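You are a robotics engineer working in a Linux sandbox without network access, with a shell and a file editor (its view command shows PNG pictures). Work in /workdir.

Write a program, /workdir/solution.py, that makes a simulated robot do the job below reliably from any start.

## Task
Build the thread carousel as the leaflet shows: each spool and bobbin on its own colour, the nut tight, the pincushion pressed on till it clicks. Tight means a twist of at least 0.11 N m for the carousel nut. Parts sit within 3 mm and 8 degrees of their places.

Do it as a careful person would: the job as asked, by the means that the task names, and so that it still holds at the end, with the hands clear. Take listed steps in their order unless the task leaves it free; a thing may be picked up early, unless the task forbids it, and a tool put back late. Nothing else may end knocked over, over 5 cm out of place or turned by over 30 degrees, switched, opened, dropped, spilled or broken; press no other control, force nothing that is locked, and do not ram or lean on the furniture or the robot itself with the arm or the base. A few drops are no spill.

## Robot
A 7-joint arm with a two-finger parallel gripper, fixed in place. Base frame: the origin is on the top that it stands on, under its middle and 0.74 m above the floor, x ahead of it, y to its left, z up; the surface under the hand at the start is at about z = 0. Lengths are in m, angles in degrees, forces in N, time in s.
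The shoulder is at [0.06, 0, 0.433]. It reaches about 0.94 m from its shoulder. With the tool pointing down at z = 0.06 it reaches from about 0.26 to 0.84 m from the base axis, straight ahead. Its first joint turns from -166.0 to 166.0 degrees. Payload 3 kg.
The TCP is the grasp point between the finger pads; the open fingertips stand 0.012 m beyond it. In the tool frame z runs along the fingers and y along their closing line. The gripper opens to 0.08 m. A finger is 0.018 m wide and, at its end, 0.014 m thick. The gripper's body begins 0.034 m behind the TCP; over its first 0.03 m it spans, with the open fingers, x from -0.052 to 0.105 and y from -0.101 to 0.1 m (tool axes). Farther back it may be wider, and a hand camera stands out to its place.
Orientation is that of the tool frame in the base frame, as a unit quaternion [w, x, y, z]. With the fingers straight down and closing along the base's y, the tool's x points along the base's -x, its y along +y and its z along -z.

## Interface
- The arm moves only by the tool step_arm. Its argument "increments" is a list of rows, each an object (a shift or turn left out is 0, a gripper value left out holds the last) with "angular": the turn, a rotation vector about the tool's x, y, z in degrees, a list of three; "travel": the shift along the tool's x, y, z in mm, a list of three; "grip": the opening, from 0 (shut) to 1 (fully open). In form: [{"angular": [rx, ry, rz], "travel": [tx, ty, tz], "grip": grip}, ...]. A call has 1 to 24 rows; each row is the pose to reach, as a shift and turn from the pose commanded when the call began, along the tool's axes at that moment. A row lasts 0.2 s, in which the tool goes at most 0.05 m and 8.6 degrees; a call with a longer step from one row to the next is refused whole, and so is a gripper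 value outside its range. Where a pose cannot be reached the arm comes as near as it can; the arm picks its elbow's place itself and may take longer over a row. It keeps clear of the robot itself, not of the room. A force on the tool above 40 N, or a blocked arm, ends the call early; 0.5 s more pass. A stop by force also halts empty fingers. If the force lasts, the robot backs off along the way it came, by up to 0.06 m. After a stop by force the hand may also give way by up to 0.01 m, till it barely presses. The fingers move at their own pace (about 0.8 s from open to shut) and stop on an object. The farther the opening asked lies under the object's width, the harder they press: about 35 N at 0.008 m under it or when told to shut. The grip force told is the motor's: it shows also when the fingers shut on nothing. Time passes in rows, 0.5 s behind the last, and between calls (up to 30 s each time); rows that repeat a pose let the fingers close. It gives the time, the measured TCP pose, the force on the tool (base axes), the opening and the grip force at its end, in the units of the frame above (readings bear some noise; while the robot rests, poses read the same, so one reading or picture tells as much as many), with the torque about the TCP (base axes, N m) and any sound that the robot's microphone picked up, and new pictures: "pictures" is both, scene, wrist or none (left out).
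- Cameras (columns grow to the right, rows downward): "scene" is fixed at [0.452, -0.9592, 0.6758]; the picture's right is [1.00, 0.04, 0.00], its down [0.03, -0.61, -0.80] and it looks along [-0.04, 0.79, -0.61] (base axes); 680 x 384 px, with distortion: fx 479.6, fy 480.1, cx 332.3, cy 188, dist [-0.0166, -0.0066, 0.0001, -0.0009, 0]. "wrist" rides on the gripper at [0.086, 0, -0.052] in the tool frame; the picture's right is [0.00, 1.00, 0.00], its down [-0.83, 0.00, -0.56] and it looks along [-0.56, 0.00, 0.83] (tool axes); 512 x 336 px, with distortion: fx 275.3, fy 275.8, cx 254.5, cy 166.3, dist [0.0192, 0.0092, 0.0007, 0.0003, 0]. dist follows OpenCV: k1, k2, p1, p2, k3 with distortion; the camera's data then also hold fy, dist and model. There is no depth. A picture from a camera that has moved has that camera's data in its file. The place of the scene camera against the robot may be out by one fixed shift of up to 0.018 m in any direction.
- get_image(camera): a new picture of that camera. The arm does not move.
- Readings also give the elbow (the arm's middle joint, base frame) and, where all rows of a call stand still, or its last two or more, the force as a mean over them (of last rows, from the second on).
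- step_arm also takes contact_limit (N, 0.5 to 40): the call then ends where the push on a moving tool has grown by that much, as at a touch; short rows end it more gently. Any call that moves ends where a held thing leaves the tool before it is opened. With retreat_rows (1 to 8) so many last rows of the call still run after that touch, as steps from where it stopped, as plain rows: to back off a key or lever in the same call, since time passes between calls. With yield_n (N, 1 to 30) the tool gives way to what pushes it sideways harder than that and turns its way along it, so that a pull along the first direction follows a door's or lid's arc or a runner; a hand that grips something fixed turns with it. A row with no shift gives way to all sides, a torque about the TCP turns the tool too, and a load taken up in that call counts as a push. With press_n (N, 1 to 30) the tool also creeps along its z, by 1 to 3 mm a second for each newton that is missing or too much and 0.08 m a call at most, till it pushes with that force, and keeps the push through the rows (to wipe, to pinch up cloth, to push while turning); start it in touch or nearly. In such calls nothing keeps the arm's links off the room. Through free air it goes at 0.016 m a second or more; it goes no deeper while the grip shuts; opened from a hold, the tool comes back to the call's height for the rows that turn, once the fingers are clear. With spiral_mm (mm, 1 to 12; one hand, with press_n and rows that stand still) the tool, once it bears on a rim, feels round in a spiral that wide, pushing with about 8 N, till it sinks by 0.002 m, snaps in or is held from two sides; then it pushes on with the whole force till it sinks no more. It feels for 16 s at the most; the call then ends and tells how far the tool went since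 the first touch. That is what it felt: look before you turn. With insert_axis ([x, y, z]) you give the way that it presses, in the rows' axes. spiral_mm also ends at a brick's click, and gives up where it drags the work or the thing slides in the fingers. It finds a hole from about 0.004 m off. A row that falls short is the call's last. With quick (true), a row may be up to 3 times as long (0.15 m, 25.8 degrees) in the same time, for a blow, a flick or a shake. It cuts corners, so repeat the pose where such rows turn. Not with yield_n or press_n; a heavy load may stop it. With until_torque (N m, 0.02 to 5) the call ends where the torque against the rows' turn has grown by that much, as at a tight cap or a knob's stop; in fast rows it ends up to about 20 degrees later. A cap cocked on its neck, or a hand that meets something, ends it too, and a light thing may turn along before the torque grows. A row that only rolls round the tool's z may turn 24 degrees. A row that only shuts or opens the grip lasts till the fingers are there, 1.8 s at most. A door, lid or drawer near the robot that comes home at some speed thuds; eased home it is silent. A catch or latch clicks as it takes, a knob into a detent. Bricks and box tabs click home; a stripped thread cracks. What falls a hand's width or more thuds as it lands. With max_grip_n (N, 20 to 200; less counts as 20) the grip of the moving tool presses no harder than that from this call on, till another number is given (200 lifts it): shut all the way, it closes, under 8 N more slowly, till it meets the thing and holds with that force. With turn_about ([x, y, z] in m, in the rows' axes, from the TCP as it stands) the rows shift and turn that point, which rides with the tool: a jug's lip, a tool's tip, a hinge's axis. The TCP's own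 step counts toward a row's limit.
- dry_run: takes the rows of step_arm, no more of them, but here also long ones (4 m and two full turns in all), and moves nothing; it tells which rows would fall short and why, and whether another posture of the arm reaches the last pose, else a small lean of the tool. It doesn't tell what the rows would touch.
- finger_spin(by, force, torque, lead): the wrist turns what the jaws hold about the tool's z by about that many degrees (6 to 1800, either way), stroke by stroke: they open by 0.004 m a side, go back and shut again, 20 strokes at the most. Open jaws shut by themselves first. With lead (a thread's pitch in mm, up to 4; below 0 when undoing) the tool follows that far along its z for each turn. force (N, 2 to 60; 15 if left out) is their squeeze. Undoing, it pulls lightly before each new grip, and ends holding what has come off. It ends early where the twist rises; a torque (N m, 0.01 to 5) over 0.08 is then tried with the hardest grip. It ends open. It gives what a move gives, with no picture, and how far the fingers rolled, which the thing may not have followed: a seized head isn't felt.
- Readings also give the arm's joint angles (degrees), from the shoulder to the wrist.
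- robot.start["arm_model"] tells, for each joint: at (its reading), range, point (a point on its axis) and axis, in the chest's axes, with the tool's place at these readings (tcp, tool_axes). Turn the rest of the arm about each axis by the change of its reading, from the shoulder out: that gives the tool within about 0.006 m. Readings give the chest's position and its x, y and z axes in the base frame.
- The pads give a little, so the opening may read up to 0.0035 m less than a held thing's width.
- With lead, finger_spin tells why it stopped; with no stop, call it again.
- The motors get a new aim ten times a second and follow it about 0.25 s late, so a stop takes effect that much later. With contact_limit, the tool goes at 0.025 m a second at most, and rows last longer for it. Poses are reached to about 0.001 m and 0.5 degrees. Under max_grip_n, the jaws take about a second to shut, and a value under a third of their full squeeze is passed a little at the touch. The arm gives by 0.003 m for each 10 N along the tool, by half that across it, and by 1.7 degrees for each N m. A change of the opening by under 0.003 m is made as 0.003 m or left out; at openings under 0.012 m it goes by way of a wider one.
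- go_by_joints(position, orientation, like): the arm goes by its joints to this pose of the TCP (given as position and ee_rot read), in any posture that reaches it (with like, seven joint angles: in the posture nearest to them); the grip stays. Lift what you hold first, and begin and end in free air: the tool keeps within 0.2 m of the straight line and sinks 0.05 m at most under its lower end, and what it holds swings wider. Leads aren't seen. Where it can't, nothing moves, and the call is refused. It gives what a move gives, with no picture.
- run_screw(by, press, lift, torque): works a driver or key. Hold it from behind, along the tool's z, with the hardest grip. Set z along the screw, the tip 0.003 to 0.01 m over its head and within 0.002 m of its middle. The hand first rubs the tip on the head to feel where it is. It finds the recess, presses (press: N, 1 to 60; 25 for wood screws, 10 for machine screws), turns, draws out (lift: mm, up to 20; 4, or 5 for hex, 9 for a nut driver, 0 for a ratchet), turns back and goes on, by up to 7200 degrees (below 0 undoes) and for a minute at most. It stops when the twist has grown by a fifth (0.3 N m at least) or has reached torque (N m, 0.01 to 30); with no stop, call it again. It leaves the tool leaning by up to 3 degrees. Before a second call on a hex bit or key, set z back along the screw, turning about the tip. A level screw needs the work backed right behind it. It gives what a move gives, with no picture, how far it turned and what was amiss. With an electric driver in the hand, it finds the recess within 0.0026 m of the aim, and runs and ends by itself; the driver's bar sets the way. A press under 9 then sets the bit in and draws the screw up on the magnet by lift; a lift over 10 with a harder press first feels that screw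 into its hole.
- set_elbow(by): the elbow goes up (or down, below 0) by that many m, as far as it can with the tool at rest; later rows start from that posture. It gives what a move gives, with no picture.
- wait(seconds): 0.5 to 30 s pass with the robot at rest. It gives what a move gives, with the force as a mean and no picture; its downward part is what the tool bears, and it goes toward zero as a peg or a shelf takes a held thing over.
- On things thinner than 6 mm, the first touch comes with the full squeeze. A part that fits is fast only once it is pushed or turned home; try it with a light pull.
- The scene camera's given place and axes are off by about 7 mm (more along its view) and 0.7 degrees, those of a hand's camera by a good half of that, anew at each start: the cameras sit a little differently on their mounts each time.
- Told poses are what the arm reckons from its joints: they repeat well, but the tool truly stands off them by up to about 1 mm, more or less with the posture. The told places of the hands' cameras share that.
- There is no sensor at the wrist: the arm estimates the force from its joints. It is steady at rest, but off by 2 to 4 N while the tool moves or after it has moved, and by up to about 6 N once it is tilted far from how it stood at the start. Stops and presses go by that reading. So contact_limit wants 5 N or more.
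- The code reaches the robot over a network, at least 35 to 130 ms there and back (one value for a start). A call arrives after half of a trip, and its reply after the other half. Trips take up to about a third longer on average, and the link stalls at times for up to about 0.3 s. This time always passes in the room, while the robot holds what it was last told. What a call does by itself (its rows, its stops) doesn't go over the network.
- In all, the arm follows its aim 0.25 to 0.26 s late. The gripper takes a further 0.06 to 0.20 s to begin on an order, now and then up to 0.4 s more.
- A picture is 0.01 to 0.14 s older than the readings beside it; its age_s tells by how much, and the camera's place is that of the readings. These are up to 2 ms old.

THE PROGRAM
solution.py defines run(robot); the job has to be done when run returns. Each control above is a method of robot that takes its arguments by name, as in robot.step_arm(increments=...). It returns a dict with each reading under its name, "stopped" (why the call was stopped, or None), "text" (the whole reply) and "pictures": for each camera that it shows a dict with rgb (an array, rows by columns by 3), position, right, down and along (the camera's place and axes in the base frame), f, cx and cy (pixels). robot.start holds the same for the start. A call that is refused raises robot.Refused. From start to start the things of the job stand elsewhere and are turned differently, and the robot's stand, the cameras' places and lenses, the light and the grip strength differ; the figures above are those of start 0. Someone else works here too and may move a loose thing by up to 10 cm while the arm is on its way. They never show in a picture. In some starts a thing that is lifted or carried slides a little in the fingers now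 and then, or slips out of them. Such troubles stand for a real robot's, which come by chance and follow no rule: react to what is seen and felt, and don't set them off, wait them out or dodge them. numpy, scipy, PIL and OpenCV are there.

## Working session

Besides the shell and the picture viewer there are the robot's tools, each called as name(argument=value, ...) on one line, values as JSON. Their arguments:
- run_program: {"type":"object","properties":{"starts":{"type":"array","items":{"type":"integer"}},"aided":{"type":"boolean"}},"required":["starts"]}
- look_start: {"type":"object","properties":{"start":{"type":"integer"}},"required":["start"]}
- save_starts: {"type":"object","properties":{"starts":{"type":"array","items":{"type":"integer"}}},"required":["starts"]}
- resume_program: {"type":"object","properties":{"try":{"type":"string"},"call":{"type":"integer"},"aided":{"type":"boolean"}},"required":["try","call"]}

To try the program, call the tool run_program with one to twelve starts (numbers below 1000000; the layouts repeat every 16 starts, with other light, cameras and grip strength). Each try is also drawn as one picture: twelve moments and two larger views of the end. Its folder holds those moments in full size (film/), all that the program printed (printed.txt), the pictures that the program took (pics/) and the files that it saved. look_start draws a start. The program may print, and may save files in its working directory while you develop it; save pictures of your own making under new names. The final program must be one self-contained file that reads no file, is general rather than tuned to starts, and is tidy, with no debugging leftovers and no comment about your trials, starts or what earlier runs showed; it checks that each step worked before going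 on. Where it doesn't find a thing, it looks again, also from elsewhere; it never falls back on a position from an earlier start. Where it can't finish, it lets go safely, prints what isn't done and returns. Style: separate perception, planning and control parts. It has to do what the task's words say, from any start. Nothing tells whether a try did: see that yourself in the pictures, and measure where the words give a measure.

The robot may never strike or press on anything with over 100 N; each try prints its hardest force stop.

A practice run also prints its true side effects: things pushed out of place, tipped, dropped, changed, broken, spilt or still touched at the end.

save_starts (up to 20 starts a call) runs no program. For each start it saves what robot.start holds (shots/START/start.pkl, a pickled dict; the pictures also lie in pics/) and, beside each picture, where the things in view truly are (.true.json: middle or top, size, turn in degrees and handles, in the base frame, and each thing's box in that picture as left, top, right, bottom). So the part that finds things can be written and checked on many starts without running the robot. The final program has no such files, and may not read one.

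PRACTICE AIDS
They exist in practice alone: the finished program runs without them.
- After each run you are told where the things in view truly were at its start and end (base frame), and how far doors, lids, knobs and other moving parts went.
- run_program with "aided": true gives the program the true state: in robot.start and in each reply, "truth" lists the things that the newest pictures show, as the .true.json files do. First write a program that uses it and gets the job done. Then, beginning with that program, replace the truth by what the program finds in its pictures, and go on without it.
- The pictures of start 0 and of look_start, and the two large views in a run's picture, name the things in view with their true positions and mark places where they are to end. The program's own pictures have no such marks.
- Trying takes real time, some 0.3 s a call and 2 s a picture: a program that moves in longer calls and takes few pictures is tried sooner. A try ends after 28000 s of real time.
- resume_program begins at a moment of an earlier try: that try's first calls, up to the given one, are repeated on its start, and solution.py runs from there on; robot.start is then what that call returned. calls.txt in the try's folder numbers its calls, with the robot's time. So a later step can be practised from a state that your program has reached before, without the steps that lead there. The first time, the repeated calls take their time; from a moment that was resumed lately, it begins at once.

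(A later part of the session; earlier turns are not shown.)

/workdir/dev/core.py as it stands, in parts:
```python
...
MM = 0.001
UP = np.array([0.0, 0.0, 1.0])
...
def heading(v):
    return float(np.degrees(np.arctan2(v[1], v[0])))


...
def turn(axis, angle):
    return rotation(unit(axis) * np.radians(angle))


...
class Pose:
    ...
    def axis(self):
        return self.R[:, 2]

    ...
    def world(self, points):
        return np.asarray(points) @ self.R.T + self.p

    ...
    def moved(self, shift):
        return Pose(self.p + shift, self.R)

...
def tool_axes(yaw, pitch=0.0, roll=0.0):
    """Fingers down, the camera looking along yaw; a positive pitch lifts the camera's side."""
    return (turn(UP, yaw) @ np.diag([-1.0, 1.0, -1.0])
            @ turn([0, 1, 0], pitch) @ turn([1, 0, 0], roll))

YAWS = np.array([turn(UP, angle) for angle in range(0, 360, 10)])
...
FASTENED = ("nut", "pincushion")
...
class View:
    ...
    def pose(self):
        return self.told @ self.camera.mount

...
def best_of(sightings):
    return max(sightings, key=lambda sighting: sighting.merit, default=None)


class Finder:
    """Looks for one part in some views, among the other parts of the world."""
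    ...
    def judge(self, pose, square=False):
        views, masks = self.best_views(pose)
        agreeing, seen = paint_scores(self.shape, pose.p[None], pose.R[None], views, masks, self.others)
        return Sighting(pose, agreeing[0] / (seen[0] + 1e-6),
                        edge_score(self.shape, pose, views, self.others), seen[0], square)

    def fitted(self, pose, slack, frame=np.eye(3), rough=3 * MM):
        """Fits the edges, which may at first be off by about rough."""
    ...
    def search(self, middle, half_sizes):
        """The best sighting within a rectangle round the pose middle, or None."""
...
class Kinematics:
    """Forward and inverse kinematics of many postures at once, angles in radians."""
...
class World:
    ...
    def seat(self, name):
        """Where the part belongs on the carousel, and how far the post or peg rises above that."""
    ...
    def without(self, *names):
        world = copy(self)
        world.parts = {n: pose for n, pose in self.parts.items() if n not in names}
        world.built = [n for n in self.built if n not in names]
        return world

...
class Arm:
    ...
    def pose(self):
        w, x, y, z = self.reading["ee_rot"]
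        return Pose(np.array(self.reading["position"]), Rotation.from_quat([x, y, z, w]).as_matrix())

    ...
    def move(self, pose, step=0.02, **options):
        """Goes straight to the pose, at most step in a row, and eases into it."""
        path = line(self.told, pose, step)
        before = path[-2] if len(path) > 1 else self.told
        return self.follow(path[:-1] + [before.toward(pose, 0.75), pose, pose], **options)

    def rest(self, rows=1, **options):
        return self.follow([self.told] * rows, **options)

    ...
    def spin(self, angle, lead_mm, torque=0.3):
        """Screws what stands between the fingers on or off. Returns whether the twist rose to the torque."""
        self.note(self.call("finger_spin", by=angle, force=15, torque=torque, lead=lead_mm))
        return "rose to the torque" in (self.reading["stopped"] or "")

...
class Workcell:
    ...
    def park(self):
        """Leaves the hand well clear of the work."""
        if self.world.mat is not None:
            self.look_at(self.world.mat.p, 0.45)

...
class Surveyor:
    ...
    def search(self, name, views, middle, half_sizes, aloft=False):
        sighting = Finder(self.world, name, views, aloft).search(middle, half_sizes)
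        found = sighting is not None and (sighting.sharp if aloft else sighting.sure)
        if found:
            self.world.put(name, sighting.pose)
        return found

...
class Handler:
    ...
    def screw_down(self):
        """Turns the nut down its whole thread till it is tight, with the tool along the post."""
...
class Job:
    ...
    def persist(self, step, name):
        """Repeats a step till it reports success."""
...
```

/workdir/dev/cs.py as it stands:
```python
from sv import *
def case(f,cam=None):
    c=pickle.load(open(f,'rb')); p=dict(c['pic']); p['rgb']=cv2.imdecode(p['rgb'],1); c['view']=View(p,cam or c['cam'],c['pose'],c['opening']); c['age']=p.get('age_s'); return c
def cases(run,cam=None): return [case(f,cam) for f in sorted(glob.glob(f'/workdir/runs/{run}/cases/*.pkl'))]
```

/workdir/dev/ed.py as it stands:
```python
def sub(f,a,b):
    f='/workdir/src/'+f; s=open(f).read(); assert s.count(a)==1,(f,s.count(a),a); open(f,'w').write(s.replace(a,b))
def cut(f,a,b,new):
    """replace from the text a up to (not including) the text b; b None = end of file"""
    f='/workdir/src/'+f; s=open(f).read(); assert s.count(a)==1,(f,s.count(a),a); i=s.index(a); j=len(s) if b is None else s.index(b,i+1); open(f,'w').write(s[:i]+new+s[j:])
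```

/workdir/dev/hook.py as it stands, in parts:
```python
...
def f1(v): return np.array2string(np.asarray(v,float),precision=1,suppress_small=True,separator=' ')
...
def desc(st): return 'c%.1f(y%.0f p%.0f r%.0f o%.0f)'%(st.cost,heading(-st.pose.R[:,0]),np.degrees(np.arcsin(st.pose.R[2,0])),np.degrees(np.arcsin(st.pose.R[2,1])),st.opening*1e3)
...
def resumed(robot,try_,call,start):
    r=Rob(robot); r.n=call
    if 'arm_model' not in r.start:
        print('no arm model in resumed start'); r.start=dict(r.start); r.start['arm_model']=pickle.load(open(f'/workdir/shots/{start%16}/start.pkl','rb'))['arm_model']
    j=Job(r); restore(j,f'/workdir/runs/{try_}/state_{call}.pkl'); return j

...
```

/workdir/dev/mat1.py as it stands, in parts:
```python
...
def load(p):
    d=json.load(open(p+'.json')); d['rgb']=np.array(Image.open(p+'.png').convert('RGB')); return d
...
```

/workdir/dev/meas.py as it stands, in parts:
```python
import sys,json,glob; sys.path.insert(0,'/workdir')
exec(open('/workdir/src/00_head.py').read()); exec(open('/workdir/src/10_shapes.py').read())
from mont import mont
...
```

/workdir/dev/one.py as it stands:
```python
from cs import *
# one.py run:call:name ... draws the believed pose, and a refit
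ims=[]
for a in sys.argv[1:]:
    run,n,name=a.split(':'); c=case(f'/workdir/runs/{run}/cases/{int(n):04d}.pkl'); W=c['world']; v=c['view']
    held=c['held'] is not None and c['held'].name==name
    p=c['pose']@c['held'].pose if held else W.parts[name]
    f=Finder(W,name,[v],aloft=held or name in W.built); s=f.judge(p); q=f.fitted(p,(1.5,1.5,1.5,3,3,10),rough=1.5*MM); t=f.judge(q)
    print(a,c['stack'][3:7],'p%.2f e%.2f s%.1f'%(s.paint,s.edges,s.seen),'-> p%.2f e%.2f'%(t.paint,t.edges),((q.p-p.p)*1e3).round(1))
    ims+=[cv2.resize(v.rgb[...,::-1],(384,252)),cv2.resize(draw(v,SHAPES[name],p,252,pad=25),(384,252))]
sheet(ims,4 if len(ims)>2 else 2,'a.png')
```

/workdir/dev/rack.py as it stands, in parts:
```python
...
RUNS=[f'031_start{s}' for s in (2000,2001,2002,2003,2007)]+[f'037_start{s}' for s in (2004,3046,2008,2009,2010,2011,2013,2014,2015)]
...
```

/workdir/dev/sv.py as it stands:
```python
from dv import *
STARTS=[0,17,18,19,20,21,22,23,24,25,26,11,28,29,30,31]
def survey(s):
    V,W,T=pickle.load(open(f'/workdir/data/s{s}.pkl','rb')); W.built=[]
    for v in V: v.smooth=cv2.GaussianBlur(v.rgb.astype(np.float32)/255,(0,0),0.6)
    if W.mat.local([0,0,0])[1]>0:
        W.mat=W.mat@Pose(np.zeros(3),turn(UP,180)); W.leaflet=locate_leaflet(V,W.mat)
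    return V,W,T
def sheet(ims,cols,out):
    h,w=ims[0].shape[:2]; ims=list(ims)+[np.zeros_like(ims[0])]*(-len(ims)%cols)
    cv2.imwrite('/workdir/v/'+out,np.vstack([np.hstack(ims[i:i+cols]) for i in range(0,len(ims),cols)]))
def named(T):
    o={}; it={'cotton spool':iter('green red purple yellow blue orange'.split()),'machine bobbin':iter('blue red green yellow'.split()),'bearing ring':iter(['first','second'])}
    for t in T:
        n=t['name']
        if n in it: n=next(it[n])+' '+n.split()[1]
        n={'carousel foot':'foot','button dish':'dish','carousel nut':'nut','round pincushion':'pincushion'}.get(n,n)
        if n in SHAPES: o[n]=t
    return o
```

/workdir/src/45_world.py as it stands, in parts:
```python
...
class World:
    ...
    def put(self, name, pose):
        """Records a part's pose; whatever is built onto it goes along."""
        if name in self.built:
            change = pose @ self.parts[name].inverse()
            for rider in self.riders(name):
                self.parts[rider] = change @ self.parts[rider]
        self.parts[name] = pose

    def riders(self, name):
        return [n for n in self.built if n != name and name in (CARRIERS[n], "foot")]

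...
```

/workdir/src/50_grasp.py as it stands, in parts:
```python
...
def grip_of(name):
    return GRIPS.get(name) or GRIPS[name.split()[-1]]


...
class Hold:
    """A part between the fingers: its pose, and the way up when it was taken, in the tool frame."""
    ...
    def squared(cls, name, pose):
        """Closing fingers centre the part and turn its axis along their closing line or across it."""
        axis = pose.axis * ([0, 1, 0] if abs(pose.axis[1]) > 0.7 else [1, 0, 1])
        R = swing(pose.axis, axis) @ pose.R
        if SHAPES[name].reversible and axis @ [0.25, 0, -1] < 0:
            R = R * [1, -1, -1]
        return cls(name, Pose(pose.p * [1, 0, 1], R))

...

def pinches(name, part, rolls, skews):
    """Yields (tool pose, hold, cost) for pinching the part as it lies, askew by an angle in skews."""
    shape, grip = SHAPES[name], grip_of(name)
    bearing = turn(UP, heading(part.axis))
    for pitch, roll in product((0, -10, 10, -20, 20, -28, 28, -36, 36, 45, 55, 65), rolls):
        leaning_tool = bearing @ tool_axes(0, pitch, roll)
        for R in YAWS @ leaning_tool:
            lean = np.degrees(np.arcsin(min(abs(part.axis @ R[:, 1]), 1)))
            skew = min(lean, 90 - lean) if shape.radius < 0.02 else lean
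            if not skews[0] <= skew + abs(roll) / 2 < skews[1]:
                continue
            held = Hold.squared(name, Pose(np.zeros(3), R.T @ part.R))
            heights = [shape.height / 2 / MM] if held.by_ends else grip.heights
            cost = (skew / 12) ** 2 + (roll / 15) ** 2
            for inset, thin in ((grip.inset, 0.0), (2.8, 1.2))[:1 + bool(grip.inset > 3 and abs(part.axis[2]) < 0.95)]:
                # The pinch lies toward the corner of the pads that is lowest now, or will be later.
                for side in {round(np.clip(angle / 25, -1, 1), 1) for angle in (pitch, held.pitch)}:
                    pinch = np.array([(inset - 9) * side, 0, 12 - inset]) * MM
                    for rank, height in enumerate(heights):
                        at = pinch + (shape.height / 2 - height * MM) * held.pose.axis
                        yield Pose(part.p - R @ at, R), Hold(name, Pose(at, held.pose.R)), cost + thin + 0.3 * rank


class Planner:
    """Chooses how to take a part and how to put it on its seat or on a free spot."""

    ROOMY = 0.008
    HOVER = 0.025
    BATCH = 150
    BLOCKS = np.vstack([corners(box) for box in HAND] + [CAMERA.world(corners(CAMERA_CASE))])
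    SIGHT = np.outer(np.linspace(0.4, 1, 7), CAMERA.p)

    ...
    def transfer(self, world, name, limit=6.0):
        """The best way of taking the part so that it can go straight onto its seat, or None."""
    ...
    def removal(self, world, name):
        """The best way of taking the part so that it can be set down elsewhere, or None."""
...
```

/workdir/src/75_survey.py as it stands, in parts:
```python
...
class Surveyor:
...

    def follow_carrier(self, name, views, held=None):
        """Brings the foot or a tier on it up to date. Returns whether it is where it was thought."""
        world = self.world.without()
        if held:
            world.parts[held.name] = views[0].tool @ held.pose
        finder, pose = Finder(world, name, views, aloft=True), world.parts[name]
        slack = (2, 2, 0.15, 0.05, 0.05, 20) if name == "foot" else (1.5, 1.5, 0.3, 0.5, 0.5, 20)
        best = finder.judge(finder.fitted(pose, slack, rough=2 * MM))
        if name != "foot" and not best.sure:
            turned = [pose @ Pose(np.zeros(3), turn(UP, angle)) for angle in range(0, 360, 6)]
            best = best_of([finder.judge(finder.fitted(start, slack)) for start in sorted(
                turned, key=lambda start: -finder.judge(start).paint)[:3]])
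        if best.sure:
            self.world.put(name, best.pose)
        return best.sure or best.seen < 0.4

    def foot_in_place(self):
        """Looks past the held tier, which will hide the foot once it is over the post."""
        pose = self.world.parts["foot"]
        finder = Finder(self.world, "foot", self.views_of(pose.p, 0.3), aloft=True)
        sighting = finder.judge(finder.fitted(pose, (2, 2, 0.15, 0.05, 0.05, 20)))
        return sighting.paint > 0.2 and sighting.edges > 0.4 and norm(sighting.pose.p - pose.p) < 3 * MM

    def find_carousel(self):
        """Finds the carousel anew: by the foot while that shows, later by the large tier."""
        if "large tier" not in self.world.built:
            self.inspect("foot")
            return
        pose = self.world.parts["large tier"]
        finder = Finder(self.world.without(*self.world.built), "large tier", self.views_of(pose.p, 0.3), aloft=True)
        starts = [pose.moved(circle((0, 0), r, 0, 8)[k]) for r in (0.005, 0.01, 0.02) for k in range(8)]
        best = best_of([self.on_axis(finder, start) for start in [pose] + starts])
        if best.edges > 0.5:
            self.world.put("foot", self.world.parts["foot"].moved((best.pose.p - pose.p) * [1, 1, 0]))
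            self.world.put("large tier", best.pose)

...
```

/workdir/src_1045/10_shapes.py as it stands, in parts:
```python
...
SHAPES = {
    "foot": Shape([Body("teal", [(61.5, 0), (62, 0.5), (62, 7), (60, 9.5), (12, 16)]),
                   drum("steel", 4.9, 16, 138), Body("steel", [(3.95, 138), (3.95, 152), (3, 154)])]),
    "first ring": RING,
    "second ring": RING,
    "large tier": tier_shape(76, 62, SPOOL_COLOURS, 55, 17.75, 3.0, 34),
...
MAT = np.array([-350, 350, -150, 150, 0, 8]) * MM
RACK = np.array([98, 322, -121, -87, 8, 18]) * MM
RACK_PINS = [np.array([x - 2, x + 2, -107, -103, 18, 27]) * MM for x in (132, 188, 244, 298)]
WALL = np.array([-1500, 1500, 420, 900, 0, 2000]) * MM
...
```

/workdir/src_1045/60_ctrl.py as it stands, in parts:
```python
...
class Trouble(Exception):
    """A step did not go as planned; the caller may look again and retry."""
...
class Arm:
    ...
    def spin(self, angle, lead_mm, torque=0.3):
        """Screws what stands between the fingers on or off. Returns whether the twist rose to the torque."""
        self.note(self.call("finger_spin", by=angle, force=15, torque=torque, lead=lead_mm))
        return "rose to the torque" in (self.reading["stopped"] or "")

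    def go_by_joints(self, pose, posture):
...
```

```bash
cd /workdir/dev; export OMP_NUM_THREADS=1 OPENBLAS_NUM_THREADS=1; cat > /tmp/e5.py <<'EOF'
from ed import *
sub('10_shapes.py','RACK = np.array([98, 322, -121, -87, 8, 18]) * MM','RACK = np.array([104, 321, -121, -89, 8, 18]) * MM')
sub('10_shapes.py','np.array([x - 2, x + 2, -107, -103, 18, 27]) * MM for x in (132, 188, 244, 298)]','np.array([x - 3, x + 3, -107, -102, 18, 27]) * MM for x in (131, 186, 241, 296)]')
cut('50_grasp.py','def pinches(','class Planner','''def pad_spots(grip, pitches, tilted):
    """Yields the points of the pads that may pinch a part, in the tool frame, with their costs.

    A pinch lies toward the corner that is lowest at one of the hand's pitches. A flat part may also be
    taken near the pads' sides, and a tilted one by their very ends.
    """
    sides = {-1: 0.8, 1: 0.8} if grip.inset < 5 else {}
    sides.update({round(np.clip(pitch / 25, -1, 1), 1): 0.0 for pitch in pitches})
    insets = {2.8: 1.2, grip.inset: 0.0} if tilted and grip.inset > 3 else {grip.inset: 0.0}
    for side, inset in product(sides, insets):
        yield np.array([(inset - 9) * side, 0, 12 - inset]) * MM, sides[side] + insets[inset]


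def pinches(name, part, rolls, skews):
    """Yields (tool pose, hold, cost) for pinching the part as it lies, askew by an angle in skews."""
    shape, grip = SHAPES[name], grip_of(name)
    bearing = turn(UP, heading(part.axis))
    for pitch, roll in product((0, -10, 10, -20, 20, -28, 28, -36, 36, 45, 55, 65), rolls):
        for R in YAWS @ (bearing @ tool_axes(0, pitch, roll)):
            lean = np.degrees(np.arcsin(min(abs(part.axis @ R[:, 1]), 1)))
            skew = min(lean, 90 - lean) if shape.radius < 0.02 else lean
            if not skews[0] <= skew + abs(roll) / 2 < skews[1]:
                continue
            held = Hold.squared(name, Pose(np.zeros(3), R.T @ part.R))
            heights = [shape.height / 2 / MM] if held.by_ends else grip.heights
            for pinch, cost in pad_spots(grip, (pitch, held.pitch), abs(part.axis[2]) < 0.95):
                cost += (skew / 12) ** 2 + (roll / 15) ** 2
                for rank, height in enumerate(heights):
                    at = pinch + (shape.height / 2 - height * MM) * held.pose.axis
                    yield Pose(part.p - R @ at, R), Hold(name, Pose(at, held.pose.R)), cost + 0.3 * rank


''')
EOF
PYTHONPATH=. python3 /tmp/e5.py; ../build.sh; python3 - <<'EOF'
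from hook import *
import time
for run,n,name in (('037_start2009',425,'green bobbin'),('037_start2008',55,'green bobbin')):
    w,cam,sc,held=pickle.load(open(f'/workdir/runs/{run}/state_{n}.pkl','rb'))
    P=Planner(Kinematics(pickle.load(open('/workdir/shots/9/start.pkl','rb')))); t=time.time()
    r=P.removal(w,name); print(r and (desc(r),f1(r.hold.pose.p*1e3)),time.time()-t)
    if 'small tier' in w.built: t=time.time(); r=P.transfer(w,name); print(r and (desc(r),f1(r.hold.pose.p*1e3)),time.time()-t)
EOF
awk '/== nut/{f=1} f' ../runs/037_start2015/log.txt | cut -c1-200 | head -34; grep -B5 -A3 'did not close' ../runs/037_start2015/log.txt | cut -c1-150
```

```text
('c1.7(y93 p0 r0 o34)', '[ 5.  -0.   9.1]') 2.2391815185546875
('c2.0(y93 p0 r0 o34)', '[ 5.  -0.  11.1]') 5.764945030212402
None 18.20779538154602
 920 == nut #543
 924  inspect nut [503.6 434.2  16.3] tilt 8 err -
 925  pick psi 2  c0.4(y84 p10 r0 o43)
 928  confirm [0.  0.1 0.4] - #553
 933  thread c0.1(y35 p2 r-0 o37) #557
 938  in hand [-1.  -0.3  4. ] told [-0.2 -0.1  0. ] d [0. 0. 0.] psi 2.2 y -0.0 p0.89 e0.50 s1.8 o28.8 err - #562
 938  carrier True p0.00 e0.63 s0.0 yaw 175.1 err -
 941  in hand [-1.  -0.3  4. ] told [-0.2  0.1 -0.5] d [0. 0. 0.] psi 2.2 y -0.0 p0.92 e0.49 s1.8 o28.8 err - #564
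 941  carrier True p0.00 e0.31 s0.0 yaw 175.1 err -
 944  lower (0, 4) end 7.2 got 12.4 rise 11.2 STOP #565
 947  in hand [-1.  -0.3  4. ] told [ 0.1 -0.   0.1] d [0. 0. 0.] psi 2.2 y -0.0 p0.90 e0.47 s1.8 o28.8 err - #567
 947  carrier True p0.00 e0.39 s0.0 yaw 175.1 err -
 949  in hand [-1.  -0.3  4. ] told [0.1 0.2 0.1] d [0. 0. 0.] psi 2.2 y -0.0 p0.91 e0.50 s1.8 o28.8 err - #569
 949  carrier True p0.00 e0.31 s0.0 yaw 175.0 err -
 954  lower (0, 0) end 0.0 got 8.4 rise 11.2 STOP #570
 991    #571 finger_spin stopped: the grip shut on nothing heard: None F [-2.0, -0.6, 0.2] 
 991  spin (180, 1.25, 0.18) False rolled 140.0 [437.9 252.5 190.5] F [-2.0, -0.6, 0.2] #571
 999    #573 finger_spin stopped: the jaws are shut, and hold nothing heard: None F [-1.9, 0.4, 0.5] 
 999  spin (900, 1.25, 0.18) False rolled 0.0 [437.1 253.4 190.2] F [-1.9, 0.4, 0.5] #573
1007    #575 finger_spin stopped: the jaws are shut, and hold nothing heard: None F [-1.3, 0.0, 0.9] 
1007  spin (900, 1.25, 0.18) False rolled 0.0 [436.7 253.4 189.9] F [-1.3, 0.0, 0.9] #575
1015    #577 finger_spin stopped: the jaws are shut, and hold nothing heard: None F [-1.4, -0.6, 1.3] 
1015  spin (600, 1.25, 0.18) False rolled 0.0 [436.5 252.9 189.6] F [-1.4, -0.6, 1.3] #577
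1023    #579 finger_spin stopped: the jaws are shut, and hold nothing heard: None F [-1.5, -0.6, 0.4] 
1023  spin (600, 1.25, 0.18) False rolled 0.0 [435.8 253.2 190.4] F [-1.5, -0.6, 0.4] #579
1031    #581 finger_spin stopped: the jaws are shut, and hold nothing heard: None F [-2.8, -0.2, 0.8] 
1031  spin (600, 1.25, 0.18) False rolled 0.0 [436.7 253.5 189.5] F [-2.8, -0.2, 0.8] #581
1040    #583 finger_spin stopped: the jaws are shut, and hold nothing heard: None F [-0.9, 0.3, 0.9] 
1040  spin (-1200, -1.25) False rolled 0.0 [434.7 252.8 189.2] F [-0.9, 0.3, 0.9] #583
1041 !! nut: the nut did not run down its thread
1041 !! nut: the nut slipped out of the fingers
1041 == nut #585
1051  inspect nut [445.4 250.2 161.5] tilt 79 err -
1051 == aside nut #593
 744  seated True p0.89 e0.64 s5.3 off [ 0.2 -0.  -0.3] err - #412
 744 == yellow bobbin #412
 748  inspect yellow bobbin [742.8 297.1  13.8] tilt 0 err -
 753  pick psi 0  c0.3(y46 p0 r0 o34)
 755  confirm [ 0.2 -0.2 -0. ] - #420
 758 !! yellow bobbin: the fingers did not close on the yellow bobbin
 758 == yellow bobbin #424
 769  inspect yellow bobbin [690.7 289.2  13.9] tilt 0 err -
 773  pick psi 0  c0.3(y49 p0 r0 o34)
```

```bash
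cd /workdir/dev; export OMP_NUM_THREADS=1 OPENBLAS_NUM_THREADS=1; awk '/== aside nut #593/{f=1} f' ../runs/037_start2015/log.txt | grep -E 'lower|spin \(|in hand|let go|inspect|pick' | cut -c1-150 | head -24; python3 - <<'EOF'
from hook import *
import glob
for f in sorted(glob.glob('/workdir/runs/037_start2015/state_*.pkl'),key=lambda f:int(f.split('_')[-1][:-4]))[-9:]:
    w,cam,sc,held=pickle.load(open(f,'rb')); print(f[-13:],f1(w.parts['foot'].p*1e3),f1(w.parts['foot'].axis*57.3),f1(w.seat('nut')[0].p*1e3),f1(w.parts['dish'].p*1e3))
EOF
python3 one.py "037_start2015:553:nut" "037_start2015:562:nut" "037_start2015:569:nut" "037_start2015:569:dish"
```

```text
1051  pick psi -14  c1.5(y-16 p65 r0 o43)
1069  in hand [-3.4 -0.3  3.9] told [-0.2  0.4 -0.3] d [0. 0. 0.] psi -12.5 y -0.0 p0.48 e0.56 s1.7 o29.4 err - #606
1072  let go at [268.7 342.   23.3] F [-3.0, 1.2, 1.4] #607
1078  inspect nut [269.  341.8  23. ] tilt 0 err -
1079  pick psi 0  c0.0(y-148 p0 r0 o43)
1092  in hand [ 0.  -0.2  3.8] told [ 0.3 -0.3 -0.5] d [0. 0. 0.] psi 0.1 y 0.0 p0.85 e0.50 s1.8 o29.1 err - #626
1094  in hand [ 0.  -0.2  3.8] told [-0.  -0.1  0.1] d [0. 0. 0.] psi 0.1 y 0.0 p0.87 e0.51 s1.8 o29.1 err - #628
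1096  lower (0, 4) end 7.2 got 11.7 rise 11.2 STOP #629
1099  in hand [ 0.  -0.2  3.8] told [-0.2 -0.2  0.1] d [0. 0. 0.] psi 0.1 y 0.0 p0.86 e0.49 s1.8 o29.1 err - #631
1101  in hand [ 0.  -0.2  3.8] told [ 0.4 -0.2 -0.1] d [0. 0. 0.] psi 0.1 y 0.0 p0.85 e0.47 s1.8 o29.1 err - #633
1105  lower (0, 0) end 0.0 got 9.7 rise 11.2 STOP #634
1134  spin (180, 1.25, 0.18) False rolled 180.0 [429.8 255.4 182.5] F [-2.4, 0.5, 0.4] #635
1221  spin (900, 1.25, 0.18) False rolled 900.0 [429.1 255.2 174.9] F [-1.1, 0.0, 1.1] #637
1317  spin (900, 1.25, 0.18) False rolled 900.0 [428.6 254.9 171.7] F [-1.9, 0.9, 0.7] #639
1368  spin (600, 1.25, 0.18) True rolled 304.0 [428.8 255.6 171.4] F [-3.8, 2.0, 1.4] #641
1389  spin (30, 1.25, 0.18) True rolled 2.0 [428.5 255.2 170.9] F [-2.2, 1.1, -1.0] #643
1394  inspect pincushion [753.8 374.4  28.1] tilt 0 err -
1394  pick psi -10  c0.3(y24 p-10 r0 o63)
1403  in hand [ 0.9 -0.4  7.4] told [-0.1  0.  -0. ] d [0. 0. 0.] psi -9.6 y -0.0 p0.90 e0.50 s1.7 o48.6 err - #661
1406  in hand [ 0.9 -0.4  7.4] told [-0.2  0.3 -0.1] d [0. 0. 0.] psi -9.6 y -0.0 p0.91 e0.49 s1.7 o48.6 err - #663
1410  lower (0, 0) end 0.0 got 1.6 rise 10.5 STOP #664
1430  let go at [429.1 255.6 190.6] F [-1.3, -2.2, 4.0] #669
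037_start2015:553:nut ['pick', 'g', 'build', 'g'] p0.91 e0.56 s2.0 -> p0.92 e0.67 [0.1 0.4 0.1]
037_start2015:562:nut ['feel_hold', 'aim', 'thread', 'g'] p0.89 e0.50 s1.8 -> p0.92 e0.60 [ 0.8  0.3 -0.7]
037_start2015:569:nut ['feel_hold', 'aim', 'thread', 'g'] p0.91 e0.50 s1.8 -> p0.95 e0.60 [ 0.7  0.2 -0.6]
037_start2015:569:dish ['feel_hold', 'aim', 'thread', 'g'] p-0.00 e0.38 s2.6 -> p0.06 e0.69 [ 0.5 -0.8  0.1]Traceback (most recent call last):
  File "<stdin>", line 4, in <module>
KeyError: 'dish'
```

View /workdir/v/a.png

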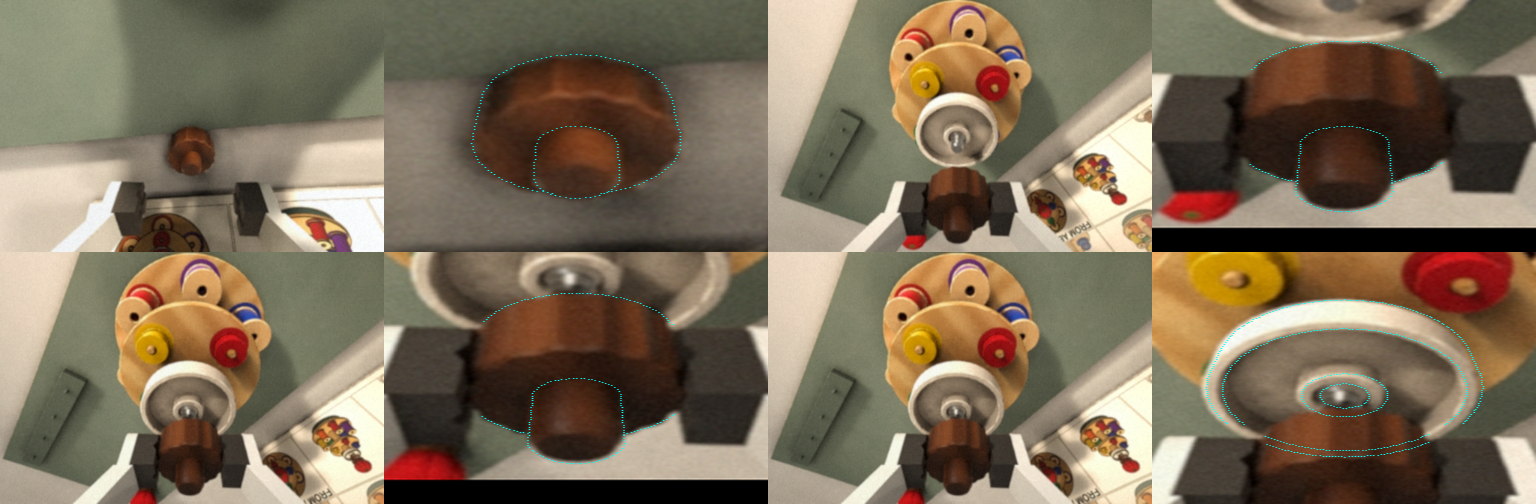

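```bash
cd /workdir; sed -n 564,586p runs/037_start2015/calls.txt | tr '\n' ';'; cat > solution.py <<'EOF'
import sys; sys.path.insert(0,'/workdir/dev')
import hook
from hook import *
def run(robot):
    j=resumed(robot,'037_start2015',557,2015); a=j.cell.arm
    print(robot.start['text'][:700])
    seat=j.world.seat('nut')[0]; print('seat',seat.p,seat.axis)
    def show(tag): print(tag,f1(1e3*a.pose.p),'axis',f1(57.3*a.pose.axis[:2]),'o%.1f'%(1e3*a.opening),'F',a.reading['ft_force'],a.reading['stopped'],[ (t['name'],t['centre'],t['tilt']) for t in a.reading.get('truth') or [] if 'nut' in t['name']])
    show('start')
    for k in range(4):
        a.spin(45,1.25,.18); show('spin'); 
        if k==0: print(a.reading['text'][:900])
        a.rest(2,pictures='wrist'); show('rest')
EOF
```

```text
564 1122.3 s step_arm;565 1125.0 s step_arm;566 1126.2 s step_arm;567 1127.0 s step_arm;568 1129.1 s step_arm;569 1129.9 s step_arm;570 1133.1 s step_arm;571 1156.0 s finger_spin;572 1157.2 s step_arm;573 1159.2 s finger_spin;574 1160.4 s step_arm;575 1162.5 s finger_spin;576 1163.6 s step_arm;577 1165.7 s finger_spin;578 1166.9 s step_arm;579 1169.0 s finger_spin;580 1170.1 s step_arm;581 1172.2 s finger_spin;582 1173.4 s step_arm;583 1175.4 s finger_spin;584 1177.2 s step_arm;585 1178.4 s step_arm;586 1179.7 s go_by_joints;
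```

resume_program(try="037_start2015", call=570, aided=true)

```text
start 2015: the program ran to its end; ended at 1168 s after 8 calls; force stops 0; side effects: none; picture: runs/038_start2015/film.png
truly, at the start (base frame, m): carousel foot middle [0.452, 0.156, 0.085], turned 88.0 degrees; bearing ring middle [0.309, 0.2, 0.012], turned -100.0 degrees; bearing ring middle [0.553, 0.199, 0.012], turned 126.0 degrees; large tier middle [0.63, 0.318, 0.039], turned 0.0 degrees; cotton spool middle [0.267, 0.086, 0.014], turned -1.0 degrees; cotton spool middle [0.202, 0.104, 0.024], turned 92.0 degrees; cotton spool middle [0.253, 0.182, 0.029], turned 55.0 degrees; cotton spool middle [0.25, 0.248, 0.029], turned -60.0 degrees; cotton spool middle [0.217, 0.409, 0.029], turned 118.0 degrees; cotton spool middle [0.133, 0.353, 0.029], turned -73.0 degrees; small tier middle [0.355, 0.358, 0.026], turned 0.0 degrees; machine bobbin middle [0.516, 0.324, 0.014], turned 48.0 degrees; machine bobbin middle [0.804, 0.283, 0.014], turned -145.0 degrees; machine bobbin middle [0.686, 0.196, 0.014], turned -120.0 degrees; machine bobbin middle [0.743, 0.297, 0.014], turned 31.0 degrees; button dish middle [0.475, 0.373, 0.014], turned 0.0 degrees
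truly, at the end (base frame, m): carousel foot middle [0.429, 0.254, 0.085], turned -86.0 degrees; large tier middle [0.429, 0.254, 0.062], turned -4.0 degrees; cotton spool middle [0.433, 0.309, 0.06], turned -19.0 degrees; cotton spool middle [0.425, 0.2, 0.06], turned -129.0 degrees; cotton spool middle [0.38, 0.231, 0.06], turned -149.0 degrees; cotton spool middle [0.479, 0.278, 0.06], turned -55.0 degrees; cotton spool middle [0.384, 0.285, 0.06], turned 54.0 degrees; cotton spool middle [0.475, 0.224, 0.06], turned 23.0 degrees; small tier middle [0.429, 0.254, 0.119], turned -103.0 degrees; machine bobbin middle [0.437, 0.29, 0.115], turned 70.0 degrees; machine bobbin middle [0.395, 0.263, 0.115], turned -117.0 degrees; machine bobbin middle [0.465, 0.247, 0.115], turned -23.0 degrees; machine bobbin middle [0.421, 0.22, 0.115], turned 50.0 degrees; button dish middle [0.429, 0.254, 0.143], turned -24.0 degrees; carousel nut middle [0.429, 0.254, 0.173], turned 109.0 degrees; round pincushion middle [0.754, 0.374, 0.027], turned -30.0 degrees
t: 1133.1
position: [0.4286, 0.2541, 0.1779]
ee_rot: [-0.018, -0.303, 0.953, -0.007]
ft_force: [0.5, -1.0, -2.1]
moment: [0.07, -0.27, 0.03]
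opening: 0.0288
grip_force: 22.3
joint angles: [34.4, 14.0, 0.2, 145.6, -0.7, 22.5, -0.2]
elbow: [0.1889, 0.0889, 0.7199]
joints allow a turn about the tool's z of: [160.0, -250.0]
chest position: [-0.0001, -0.0001, 0.4331]
chest axes: [[1.0, 0.0, -0.0001], [0.0, 1.0, 0.0], [0.0001, 0.0, 1.0]]
stopped in row 10: the force on the tool changed by as much as was asked; the commanded pose now lies on the row's line, as far along as the tool got
seat [0.42960956 0.25502073 0.16570487] [-4.84994942e-04  7.29399087e-04  9.99999616e-01]
start [428.6 254.1 177.9] axis [-1.7 -1.4] o28.8 F [0.5, -1.0, -2.1] stopped in row 10: the force on the tool changed by as much as was asked; the commanded pose now lies on the row's line, as far along as the tool got []
spin [428.3 254.9 180.5] axis [-1.8 -1.2] o44.8 F [-0.9, 0.1, 0.1] None []
t: 1138.8
position: [0.4283, 0.2549, 0.1805]
ee_rot: [-0.015, 0.086, 0.996, -0.012]
ft_force: [-0.9, 0.1, 0.1]
mean force: [-0.99, 0.16, 0.03]
moment: [-0.13, -0.21, 0.18]
opening: 0.0448
grip_force: 0.0
joint angles: [38.7, 13.7, -3.6, 145.6, 2.3, 22.9, 42.9]
elbow: [0.1839, 0.093, 0.7211]
chest position: [-0.0001, -0.0001, 0.4331]
chest axes: [[1.0, 0.0, 0.0], [0.0, 1.0, 0.0], [0.0, 0.0, 1.0]]
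fingers rolled: 45.0
strokes: 1
rest [428.3 254.9 180.5] axis [-1.8 -1.2] o44.8 F [-0.9, 0.1, 0.1] None []
spin [428.9 256.  180.1] axis [-1.6 -1.3] o44.8 F [-2.4, 0.1, 1.1] None []
rest [428.9 256.1 180.1] axis [-1.6 -1.3] o44.8 F [-2.3, 0.0, 1.2] None []
spin [430.2 256.1 179.8] axis [-1.7 -1.2] o44.8 F [-2.0, 0.2, -0.3] None []
rest [430.2 256.1 179.8] axis [-1.7 -1.2] o44.8 F [-2.1, 0.2, -0.4] None []
spin [429.7 256.1 179.5] axis [-1.5 -1.2] o44.8 F [-1.8, -1.2, -0.1] None []
rest [429.6 256.1 179.7] axis [-1.5 -1.2] o44.8 F [-1.7, -1.2, -0.1] None []
```

```bash
cd /workdir; cat > solution.py <<'EOF'
import sys; sys.path.insert(0,'/workdir/dev')
import hook
from hook import *
def run(robot):
    j=resumed(robot,'037_start2015',557,2015); a=j.cell.arm
    seat=j.world.seat('nut')[0]
    def show(tag): print(tag,f1(1e3*a.pose.p),'axis',f1(57.3*a.pose.axis[:2]),'o%.1f'%(1e3*a.opening),'F',a.reading['ft_force'],a.reading['stopped'],a.reading.get('strokes'),a.reading.get('fingers rolled'),a.reading['joint angles'][6],a.reading['t'],[ (t['centre'],t['tilt']) for t in a.reading.get('truth') or [] if 'nut' in t['name']])
    a.spin(180,1.25,.18); show('spin'); 
    a.rest(2,pictures='both'); show('rest')
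    a.move(Pose(seat.p+.03*UP,a.told.R)); show('move')
    a.spin(900,1.25,.18); show('spin'); 
EOF
```

```text
(no output)
```

resume_program(try="037_start2015", call=570, aided=true)

```text
start 2015: the program ran to its end; ended at 1214 s after 4 calls; force stops 0; side effects: none; picture: runs/039_start2015/film.png
truly, at the start (base frame, m): carousel foot middle [0.452, 0.156, 0.085], turned 88.0 degrees; bearing ring middle [0.309, 0.2, 0.012], turned -100.0 degrees; bearing ring middle [0.553, 0.199, 0.012], turned 126.0 degrees; large tier middle [0.63, 0.318, 0.039], turned 0.0 degrees; cotton spool middle [0.267, 0.086, 0.014], turned -1.0 degrees; cotton spool middle [0.202, 0.104, 0.024], turned 92.0 degrees; cotton spool middle [0.253, 0.182, 0.029], turned 55.0 degrees; cotton spool middle [0.25, 0.248, 0.029], turned -60.0 degrees; cotton spool middle [0.217, 0.409, 0.029], turned 118.0 degrees; cotton spool middle [0.133, 0.353, 0.029], turned -73.0 degrees; small tier middle [0.355, 0.358, 0.026], turned 0.0 degrees; machine bobbin middle [0.516, 0.324, 0.014], turned 48.0 degrees; machine bobbin middle [0.804, 0.283, 0.014], turned -145.0 degrees; machine bobbin middle [0.686, 0.196, 0.014], turned -120.0 degrees; machine bobbin middle [0.743, 0.297, 0.014], turned 31.0 degrees; button dish middle [0.475, 0.373, 0.014], turned 0.0 degrees
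truly, at the end (base frame, m): carousel foot middle [0.429, 0.254, 0.085], turned -86.0 degrees; large tier middle [0.429, 0.254, 0.062], turned -4.0 degrees; cotton spool middle [0.425, 0.199, 0.06], turned -129.0 degrees; cotton spool middle [0.38, 0.23, 0.06], turned -149.0 degrees; cotton spool middle [0.479, 0.278, 0.06], turned -55.0 degrees; cotton spool middle [0.384, 0.285, 0.06], turned 54.0 degrees; cotton spool middle [0.475, 0.224, 0.06], turned 23.0 degrees; small tier middle [0.429, 0.254, 0.119], turned -103.0 degrees; machine bobbin middle [0.437, 0.29, 0.115], turned 70.0 degrees; machine bobbin middle [0.394, 0.262, 0.115], turned -117.0 degrees; machine bobbin middle [0.464, 0.247, 0.115], turned -23.0 degrees; machine bobbin middle [0.421, 0.22, 0.115], turned 50.0 degrees; button dish middle [0.429, 0.254, 0.143], turned -24.0 degrees; carousel nut middle [0.429, 0.254, 0.17], turned -62.0 degrees; round pincushion middle [0.754, 0.374, 0.027], turned -30.0 degrees; carousel project board middle [0.46, 0.273, 0.012], turned 0.0 degrees
spin [429.6 254.6 182.1] axis [-1.8 -1.4] o44.5 F [-1.8, -0.3, -0.2] None 3 180.0 -5.3 1150.9 [([0.429, 0.254, 0.173], 0)]
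rest [429.6 254.6 182.2] axis [-1.8 -1.4] o44.5 F [-1.8, -0.3, -0.2] None None None -5.3 1151.9 [([0.429, 0.254, 0.173], 0)]
move [429.4 255.1 195.6] axis [-1.8 -1.4] o44.5 F [-1.9, -1.4, -0.2] None None None -4.3 1153.1 [([0.429, 0.254, 0.173], 0)]
spin [429.7 254.6 193. ] axis [-2.2 -1.9] o18.9 F [-1.6, 1.4, 0.1] None 7 900.0 -5.4 1214.0 [([0.429, 0.254, 0.17], 0)]
```

```bash
cd /workdir; python3 - <<'EOF'
import glob,re,numpy as np
for f in sorted(glob.glob('runs/0[23]*/log.txt')):
    L=open(f).read().split('\n')
    for i,l in enumerate(L):
        if ' spin (180' in l:
            low=[x for x in L[:i] if ' lower' in x][-2:]; ih=[x for x in L[:i] if 'in hand' in x][-1]
            got=[float(re.search(r'got ([-\d.]+)',x).group(1)) for x in low]
            h=np.array(re.search(r'in hand \[(.*?)\]',ih).group(1).split(),float); psi=float(re.search(r'psi ([-\d.]+)',ih).group(1))
            P=lambda x:np.array(re.search(r'rolled [-\d.]+ \[(.*?)\]',x).group(1).split(),float)
            sp=[x for x in L[i:i+14] if ' spin (' in x]; tot=sum(float(re.search(r'rolled ([-\d.]+)',x).group(1)) for x in sp[:5])
            print(f.split('/')[1][:3],f.split('start')[1][:-8],got,'x%.1f psi%.1f'%(h[0],psi),'rise %.1f'%(P(l)[2]-(166+got[1]+h[2])),'aside %.1f'%np.hypot(*(P(l)-P(sp[-1]))[:2]),int(tot))
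EOF
```

```text
Traceback (most recent call last):
  File "<stdin>", line 11, in <module>
IndexError: list index out of range
```

```bash
cd /workdir; python3 - <<'EOF'
import glob,re,numpy as np
for f in sorted(glob.glob('runs/02[0-9]*/log.txt')+glob.glob('runs/03[0-7]*/log.txt')):
    L=open(f).read().split('\n')
    for i,l in enumerate(L):
      if ' spin (180' in l:
        try:
            low=[x for x in L[:i] if ' lower' in x][-2:]; ih=[x for x in L[:i] if 'in hand' in x][-1]
            got=[float(re.search(r'got ([-\d.]+)',x).group(1)) for x in low]
            h=np.array(re.search(r'in hand \[(.*?)\]',ih).group(1).split(),float); psi=float(re.search(r'psi ([-\d.]+)',ih).group(1))
            P=lambda x:np.array(re.search(r'rolled [-\d.]+ \[(.*?)\]',x).group(1).split(),float)
            sp=[x for x in L[i:i+14] if ' spin (' in x]; tot=sum(float(re.search(r'rolled ([-\d.]+)',x).group(1)) for x in sp[:5])
            print(f.split('/')[1][:3],f.split('start')[1][:-8],got,'x%.1f psi%.1f'%(h[0],psi),'rise %.1f'%(P(l)[2]-(166+got[1]+h[2])),'aside %.1f'%np.hypot(*(P(l)-P(sp[-1]))[:2]),int(tot))
        except Exception as e: pass
EOF
```

```text
021 33 [11.5, 7.6] x-0.1 psi0.2 rise 0.8 aside 1.0 2149
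021 38 [11.2, 9.1] x0.1 psi0.0 rise -1.8 aside 0.7 2138
021 42 [12.4, 8.6] x-0.3 psi0.2 rise -0.4 aside 0.6 2151
021 45 [11.5, 7.9] x-0.3 psi0.0 rise -0.7 aside 0.6 2144
028 1016 [11.8, 8.7] x-0.1 psi-0.1 rise -1.1 aside 0.4 2166
028 1033 [12.6, 10.6] x-0.3 psi0.5 rise -0.7 aside 0.6 2264
028 1054 [12.7, 8.6] x0.3 psi-0.1 rise -0.8 aside 0.9 2151
028 1071 [11.5, 7.8] x-1.5 psi2.2 rise 0.1 aside 0.6 2150
028 1092 [12.9, 9.0] x-0.3 psi0.3 rise 0.3 aside 0.5 2165
028 51 [12.1, 8.3] x0.1 psi-0.2 rise -0.4 aside 0.4 2164
031 2000 [12.3, 8.8] x-0.4 psi-0.0 rise -1.2 aside 0.8 2146
031 2001 [11.9, 8.8] x0.0 psi0.0 rise -1.3 aside 0.1 2156
031 2002 [12.1, 8.4] x0.1 psi0.2 rise -0.4 aside 0.4 2155
031 2003 [12.4, 8.9] x0.1 psi0.0 rise -0.9 aside 0.7 2160
031 2007 [11.5, 8.9] x0.1 psi-0.1 rise -0.8 aside 0.2 2149
037 2004 [12.9, 9.2] x-0.2 psi0.7 rise -0.2 aside 0.1 2151
037 2008 [11.9, 8.6] x-0.1 psi-0.1 rise -0.5 aside 0.6 2149
037 2010 [11.8, 8.8] x0.1 psi-0.1 rise -0.9 aside 0.7 2151
037 2011 [12.3, 8.4] x0.3 psi0.0 rise -0.8 aside 0.4 2142
037 2013 [11.8, 8.0] x-0.1 psi0.3 rise -0.3 aside 0.6 2177
037 2014 [12.6, 9.0] x-0.2 psi-0.2 rise -0.7 aside 0.6 2166
037 2015 [12.4, 8.4] x-1.0 psi2.2 rise 12.1 aside 3.2 140
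037 2015 [11.7, 9.7] x0.0 psi0.1 rise 3.0 aside 1.3 2286
037 3046 [12.4, 9.3] x0.3 psi-0.1 rise -1.4 aside 0.9 2136
```

```bash
cd /workdir/dev; export OMP_NUM_THREADS=1 OPENBLAS_NUM_THREADS=1; cat > marker.py <<'EOF'
from cs import *
from multiprocessing import Pool
from rack import RUNS
def one(run):
    out={}
    for f in sorted(glob.glob(f'/workdir/runs/{run}/cases/*.pkl')):
        c=pickle.load(open(f,'rb'))
        if 'aim' not in c['stack'] or CARRIERS[c['held'].name]!='foot' or 'large tier' not in c['world'].built: continue
        c=case(f); W=c['world'].without(); v=c['view']; h=c['held']; W.parts[h.name]=v.tool@h.pose
        m=[n for n in W.built if SHAPES[n].pegs][-1]
        F=Finder(W,m,[v],aloft=True); s=F.judge(F.fitted(W.parts[m],(1.5,1.5,0.3,0.5,0.5,20),rough=2*MM))
        d=(s.pose.p-W.parts['foot'].p)*1e3
        out[h.name]='%s(%.1f %.1f|%.1f %.1f %.1f%s)'%(h.name[:3],d[0],d[1],s.paint,s.edges,s.seen,'' if s.sure else ' NO')
    return run[-4:]+' '+' '.join(out.values())
for r in Pool(2).imap(one,RUNS+['028_start1033','028_start51','028_start1016']): print(r)
EOF
python3 marker.py
```

```text
2000 sec(0.1 0.2|0.8 0.9 1.6) sma(0.0 -0.4|0.9 0.9 1.1) dis(0.7 -0.2|0.9 0.9 1.7) nut(0.5 -0.2|0.8 0.8 1.2) pin(-0.0 -0.5|1.0 0.9 1.2)
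2001 sec(-0.8 -0.3|0.6 0.9 1.6) sma(-0.4 -0.4|0.5 0.9 0.8) dis(0.5 0.6|0.7 0.8 1.8) nut(-0.0 0.2|0.8 0.8 1.2) pin(-0.2 -0.2|0.8 0.8 1.1)
2002 sec(-1.0 -0.0|0.7 0.9 1.6) sma(-0.5 0.1|0.7 0.9 0.8) dis(-0.5 0.2|0.8 0.8 1.7) nut(-1.2 0.2|0.9 0.9 1.1) pin(-1.0 -0.2|0.8 0.9 1.2)
2003 sec(-0.8 0.7|0.7 0.9 1.6) sma(-0.3 0.8|0.7 0.9 0.9) dis(-0.6 0.1|0.8 0.8 1.7) nut(-1.0 0.0|0.9 0.9 1.1) pin(-0.8 -0.2|1.0 0.8 1.1)
2007 sec(-0.5 -0.4|0.6 0.9 1.6) sma(-0.6 -0.0|0.3 0.9 1.0) dis(-0.0 -0.5|0.9 0.8 1.7) nut(0.8 0.5|0.8 0.8 1.2) pin(0.2 -0.8|1.0 0.8 1.1)
2004 sec(0.2 -1.2|0.7 0.9 1.6) sma(0.2 -0.7|0.8 0.9 0.8) dis(-0.4 -0.8|0.9 0.8 1.6) nut(-0.5 -0.6|0.9 0.8 1.1) pin(-0.5 -0.9|1.0 0.8 1.1)
3046 sec(0.1 -0.6|0.8 0.9 1.5) sma(-0.1 -0.3|0.8 0.9 0.8) dis(0.3 0.0|1.0 0.8 1.1) nut(0.3 0.2|0.8 0.8 1.1) pin(0.1 -0.5|0.9 0.8 1.2)
2008 sec(-0.5 -0.2|0.6 0.9 1.2) sma(-0.3 -0.1|0.7 0.9 0.9) dis(-0.1 -0.3|0.8 0.8 1.8) nut(0.0 -0.1|0.8 0.9 1.1) pin(0.2 -0.7|1.0 0.8 1.1)
2009 sec(0.4 -0.0|0.7 0.9 1.6) sma(-0.0 -0.8|0.8 0.9 0.9)
2010 sec(-0.4 -0.2|0.8 0.9 1.5) sma(-0.5 0.3|0.7 0.9 0.8) dis(0.6 -0.2|0.9 0.8 1.7) nut(0.1 -0.2|0.9 0.9 1.2) pin(0.1 -0.4|0.9 0.8 1.2)
2011 sec(0.4 0.3|0.7 0.8 0.9) sma(-0.5 -0.9|0.6 0.9 0.9) dis(-0.9 -0.7|0.5 0.7 1.6) nut(-0.8 -0.7|0.7 0.8 1.1) pin(-0.6 -0.3|0.8 0.7 1.1)
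2013 sec(-0.5 -0.2|0.9 0.9 1.6) sma(-0.4 -0.1|0.6 0.9 0.8) dis(-0.6 0.0|0.9 0.8 1.3) nut(-0.6 -0.1|0.9 0.8 1.1) pin(-0.7 -0.5|1.0 0.8 1.2)
2014 sec(-0.1 0.4|0.8 0.9 1.5) sma(-0.0 0.3|0.8 0.9 1.0) dis(0.8 0.6|0.8 0.9 1.6) nut(0.5 0.2|0.8 0.9 1.2) pin(0.7 -0.1|0.9 0.8 1.1)
2015 sec(-0.1 -1.2|0.7 0.9 1.6) sma(0.1 -0.1|0.7 0.8 0.7) dis(-0.2 0.3|0.8 0.8 1.7) nut(-1.5 -0.2|0.8 0.8 1.1) pin(-1.0 0.4|0.8 0.8 1.2)
1033 sec(0.2 0.0|0.8 0.9 1.5) sma(0.4 -0.0|0.7 0.9 0.8) dis(0.3 0.0|0.9 0.8 1.6) nut(-0.1 0.3|1.0 0.8 1.1) pin(0.1 -1.2|0.8 0.8 1.1)
rt51 sec(0.5 0.5|0.8 0.9 1.4) sma(0.4 -0.2|0.6 0.9 0.8) dis(0.3 0.5|0.9 0.8 1.6) nut(1.2 -0.5|0.8 0.9 1.2) pin(0.1 0.2|1.0 0.8 1.1)
1016 sec(-0.4 -0.2|0.7 0.9 1.5) sma(-0.6 0.2|0.7 0.9 0.8) dis(0.3 -0.1|1.0 0.9 1.6) nut(0.3 -0.2|0.9 0.9 1.1) pin(-0.3 -0.5|0.9 0.9 1.1)
```

```bash
cd /workdir/dev; cat > /tmp/e6.py <<'EOF'
from ed import *
cut('75_survey.py','    def follow_carrier(','    def foot_in_place','''    def follow_carrier(self, carrier, views, held=None):
        """Brings the foot or a tier on it up to date. Returns whether it is where it was thought.

        Once the foot is covered, the topmost tier shows where its post stands.
        """
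        tiers = [name for name in self.world.built if SHAPES[name].pegs]
        name = tiers[-1] if carrier == "foot" and tiers else carrier
        world = self.world.without()
        if held:
            world.parts[held.name] = views[0].tool @ held.pose
        finder, pose = Finder(world, name, views, aloft=True), world.parts[name]
        slack = (2, 2, 0.15, 0.05, 0.05, 20) if name == "foot" else (1.5, 1.5, 0.3, 0.5, 0.5, 20)
        best = finder.judge(finder.fitted(pose, slack, rough=2 * MM))
        if name != "foot" and not best.sure:
            turned = [pose @ Pose(np.zeros(3), turn(UP, angle)) for angle in range(0, 360, 6)]
            best = best_of([finder.judge(finder.fitted(start, slack)) for start in sorted(
                turned, key=lambda start: -finder.judge(start).paint)[:3]])
        if best.sure:
            if name != carrier:
                self.world.centre_carousel(best.pose.p)
            self.world.put(name, best.pose)
        return best.sure or best.seen < 0.4

''')
sub('75_survey.py','''            self.world.put("foot", self.world.parts["foot"].moved((best.pose.p - pose.p) * [1, 1, 0]))
''','''            self.world.centre_carousel(best.pose.p)
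''')
sub('45_world.py','''    def riders(self, name):''','''    def centre_carousel(self, point):
        """Shifts the foot and all that is built onto it till the post runs through the point."""
        foot = self.parts["foot"]
        self.put("foot", foot.moved((point - foot.p) * [1, 1, 0]))

    def riders(self, name):''')
sub('60_ctrl.py','''        return "rose to the torque" in (self.reading["stopped"] or "")
''','''        stopped = self.reading["stopped"] or ""
        if "nothing" in stopped:
            raise Trouble("there is nothing between the fingers to turn")
        return "rose to the torque" in stopped
''')
EOF
PYTHONPATH=. python3 /tmp/e6.py; ../build.sh; cd ..; cat > solution.py <<'EOF'
import sys; sys.path.insert(0,'/workdir/dev')
import hook
from hook import *
def run(robot):
    j=resumed(robot,'037_start2015',557,2015); h=j.handler
    h.FULL_THREAD=5000
    try: h.screw_down()
    except Trouble as t: print('trouble',t,j.cell.held is not None,j.cell.arm.opening)
    h.FULL_THREAD=1500
    for name in FASTENED: j.persist(j.build,name)
    j.cell.park()
EOF
```

```text
(no output)
```

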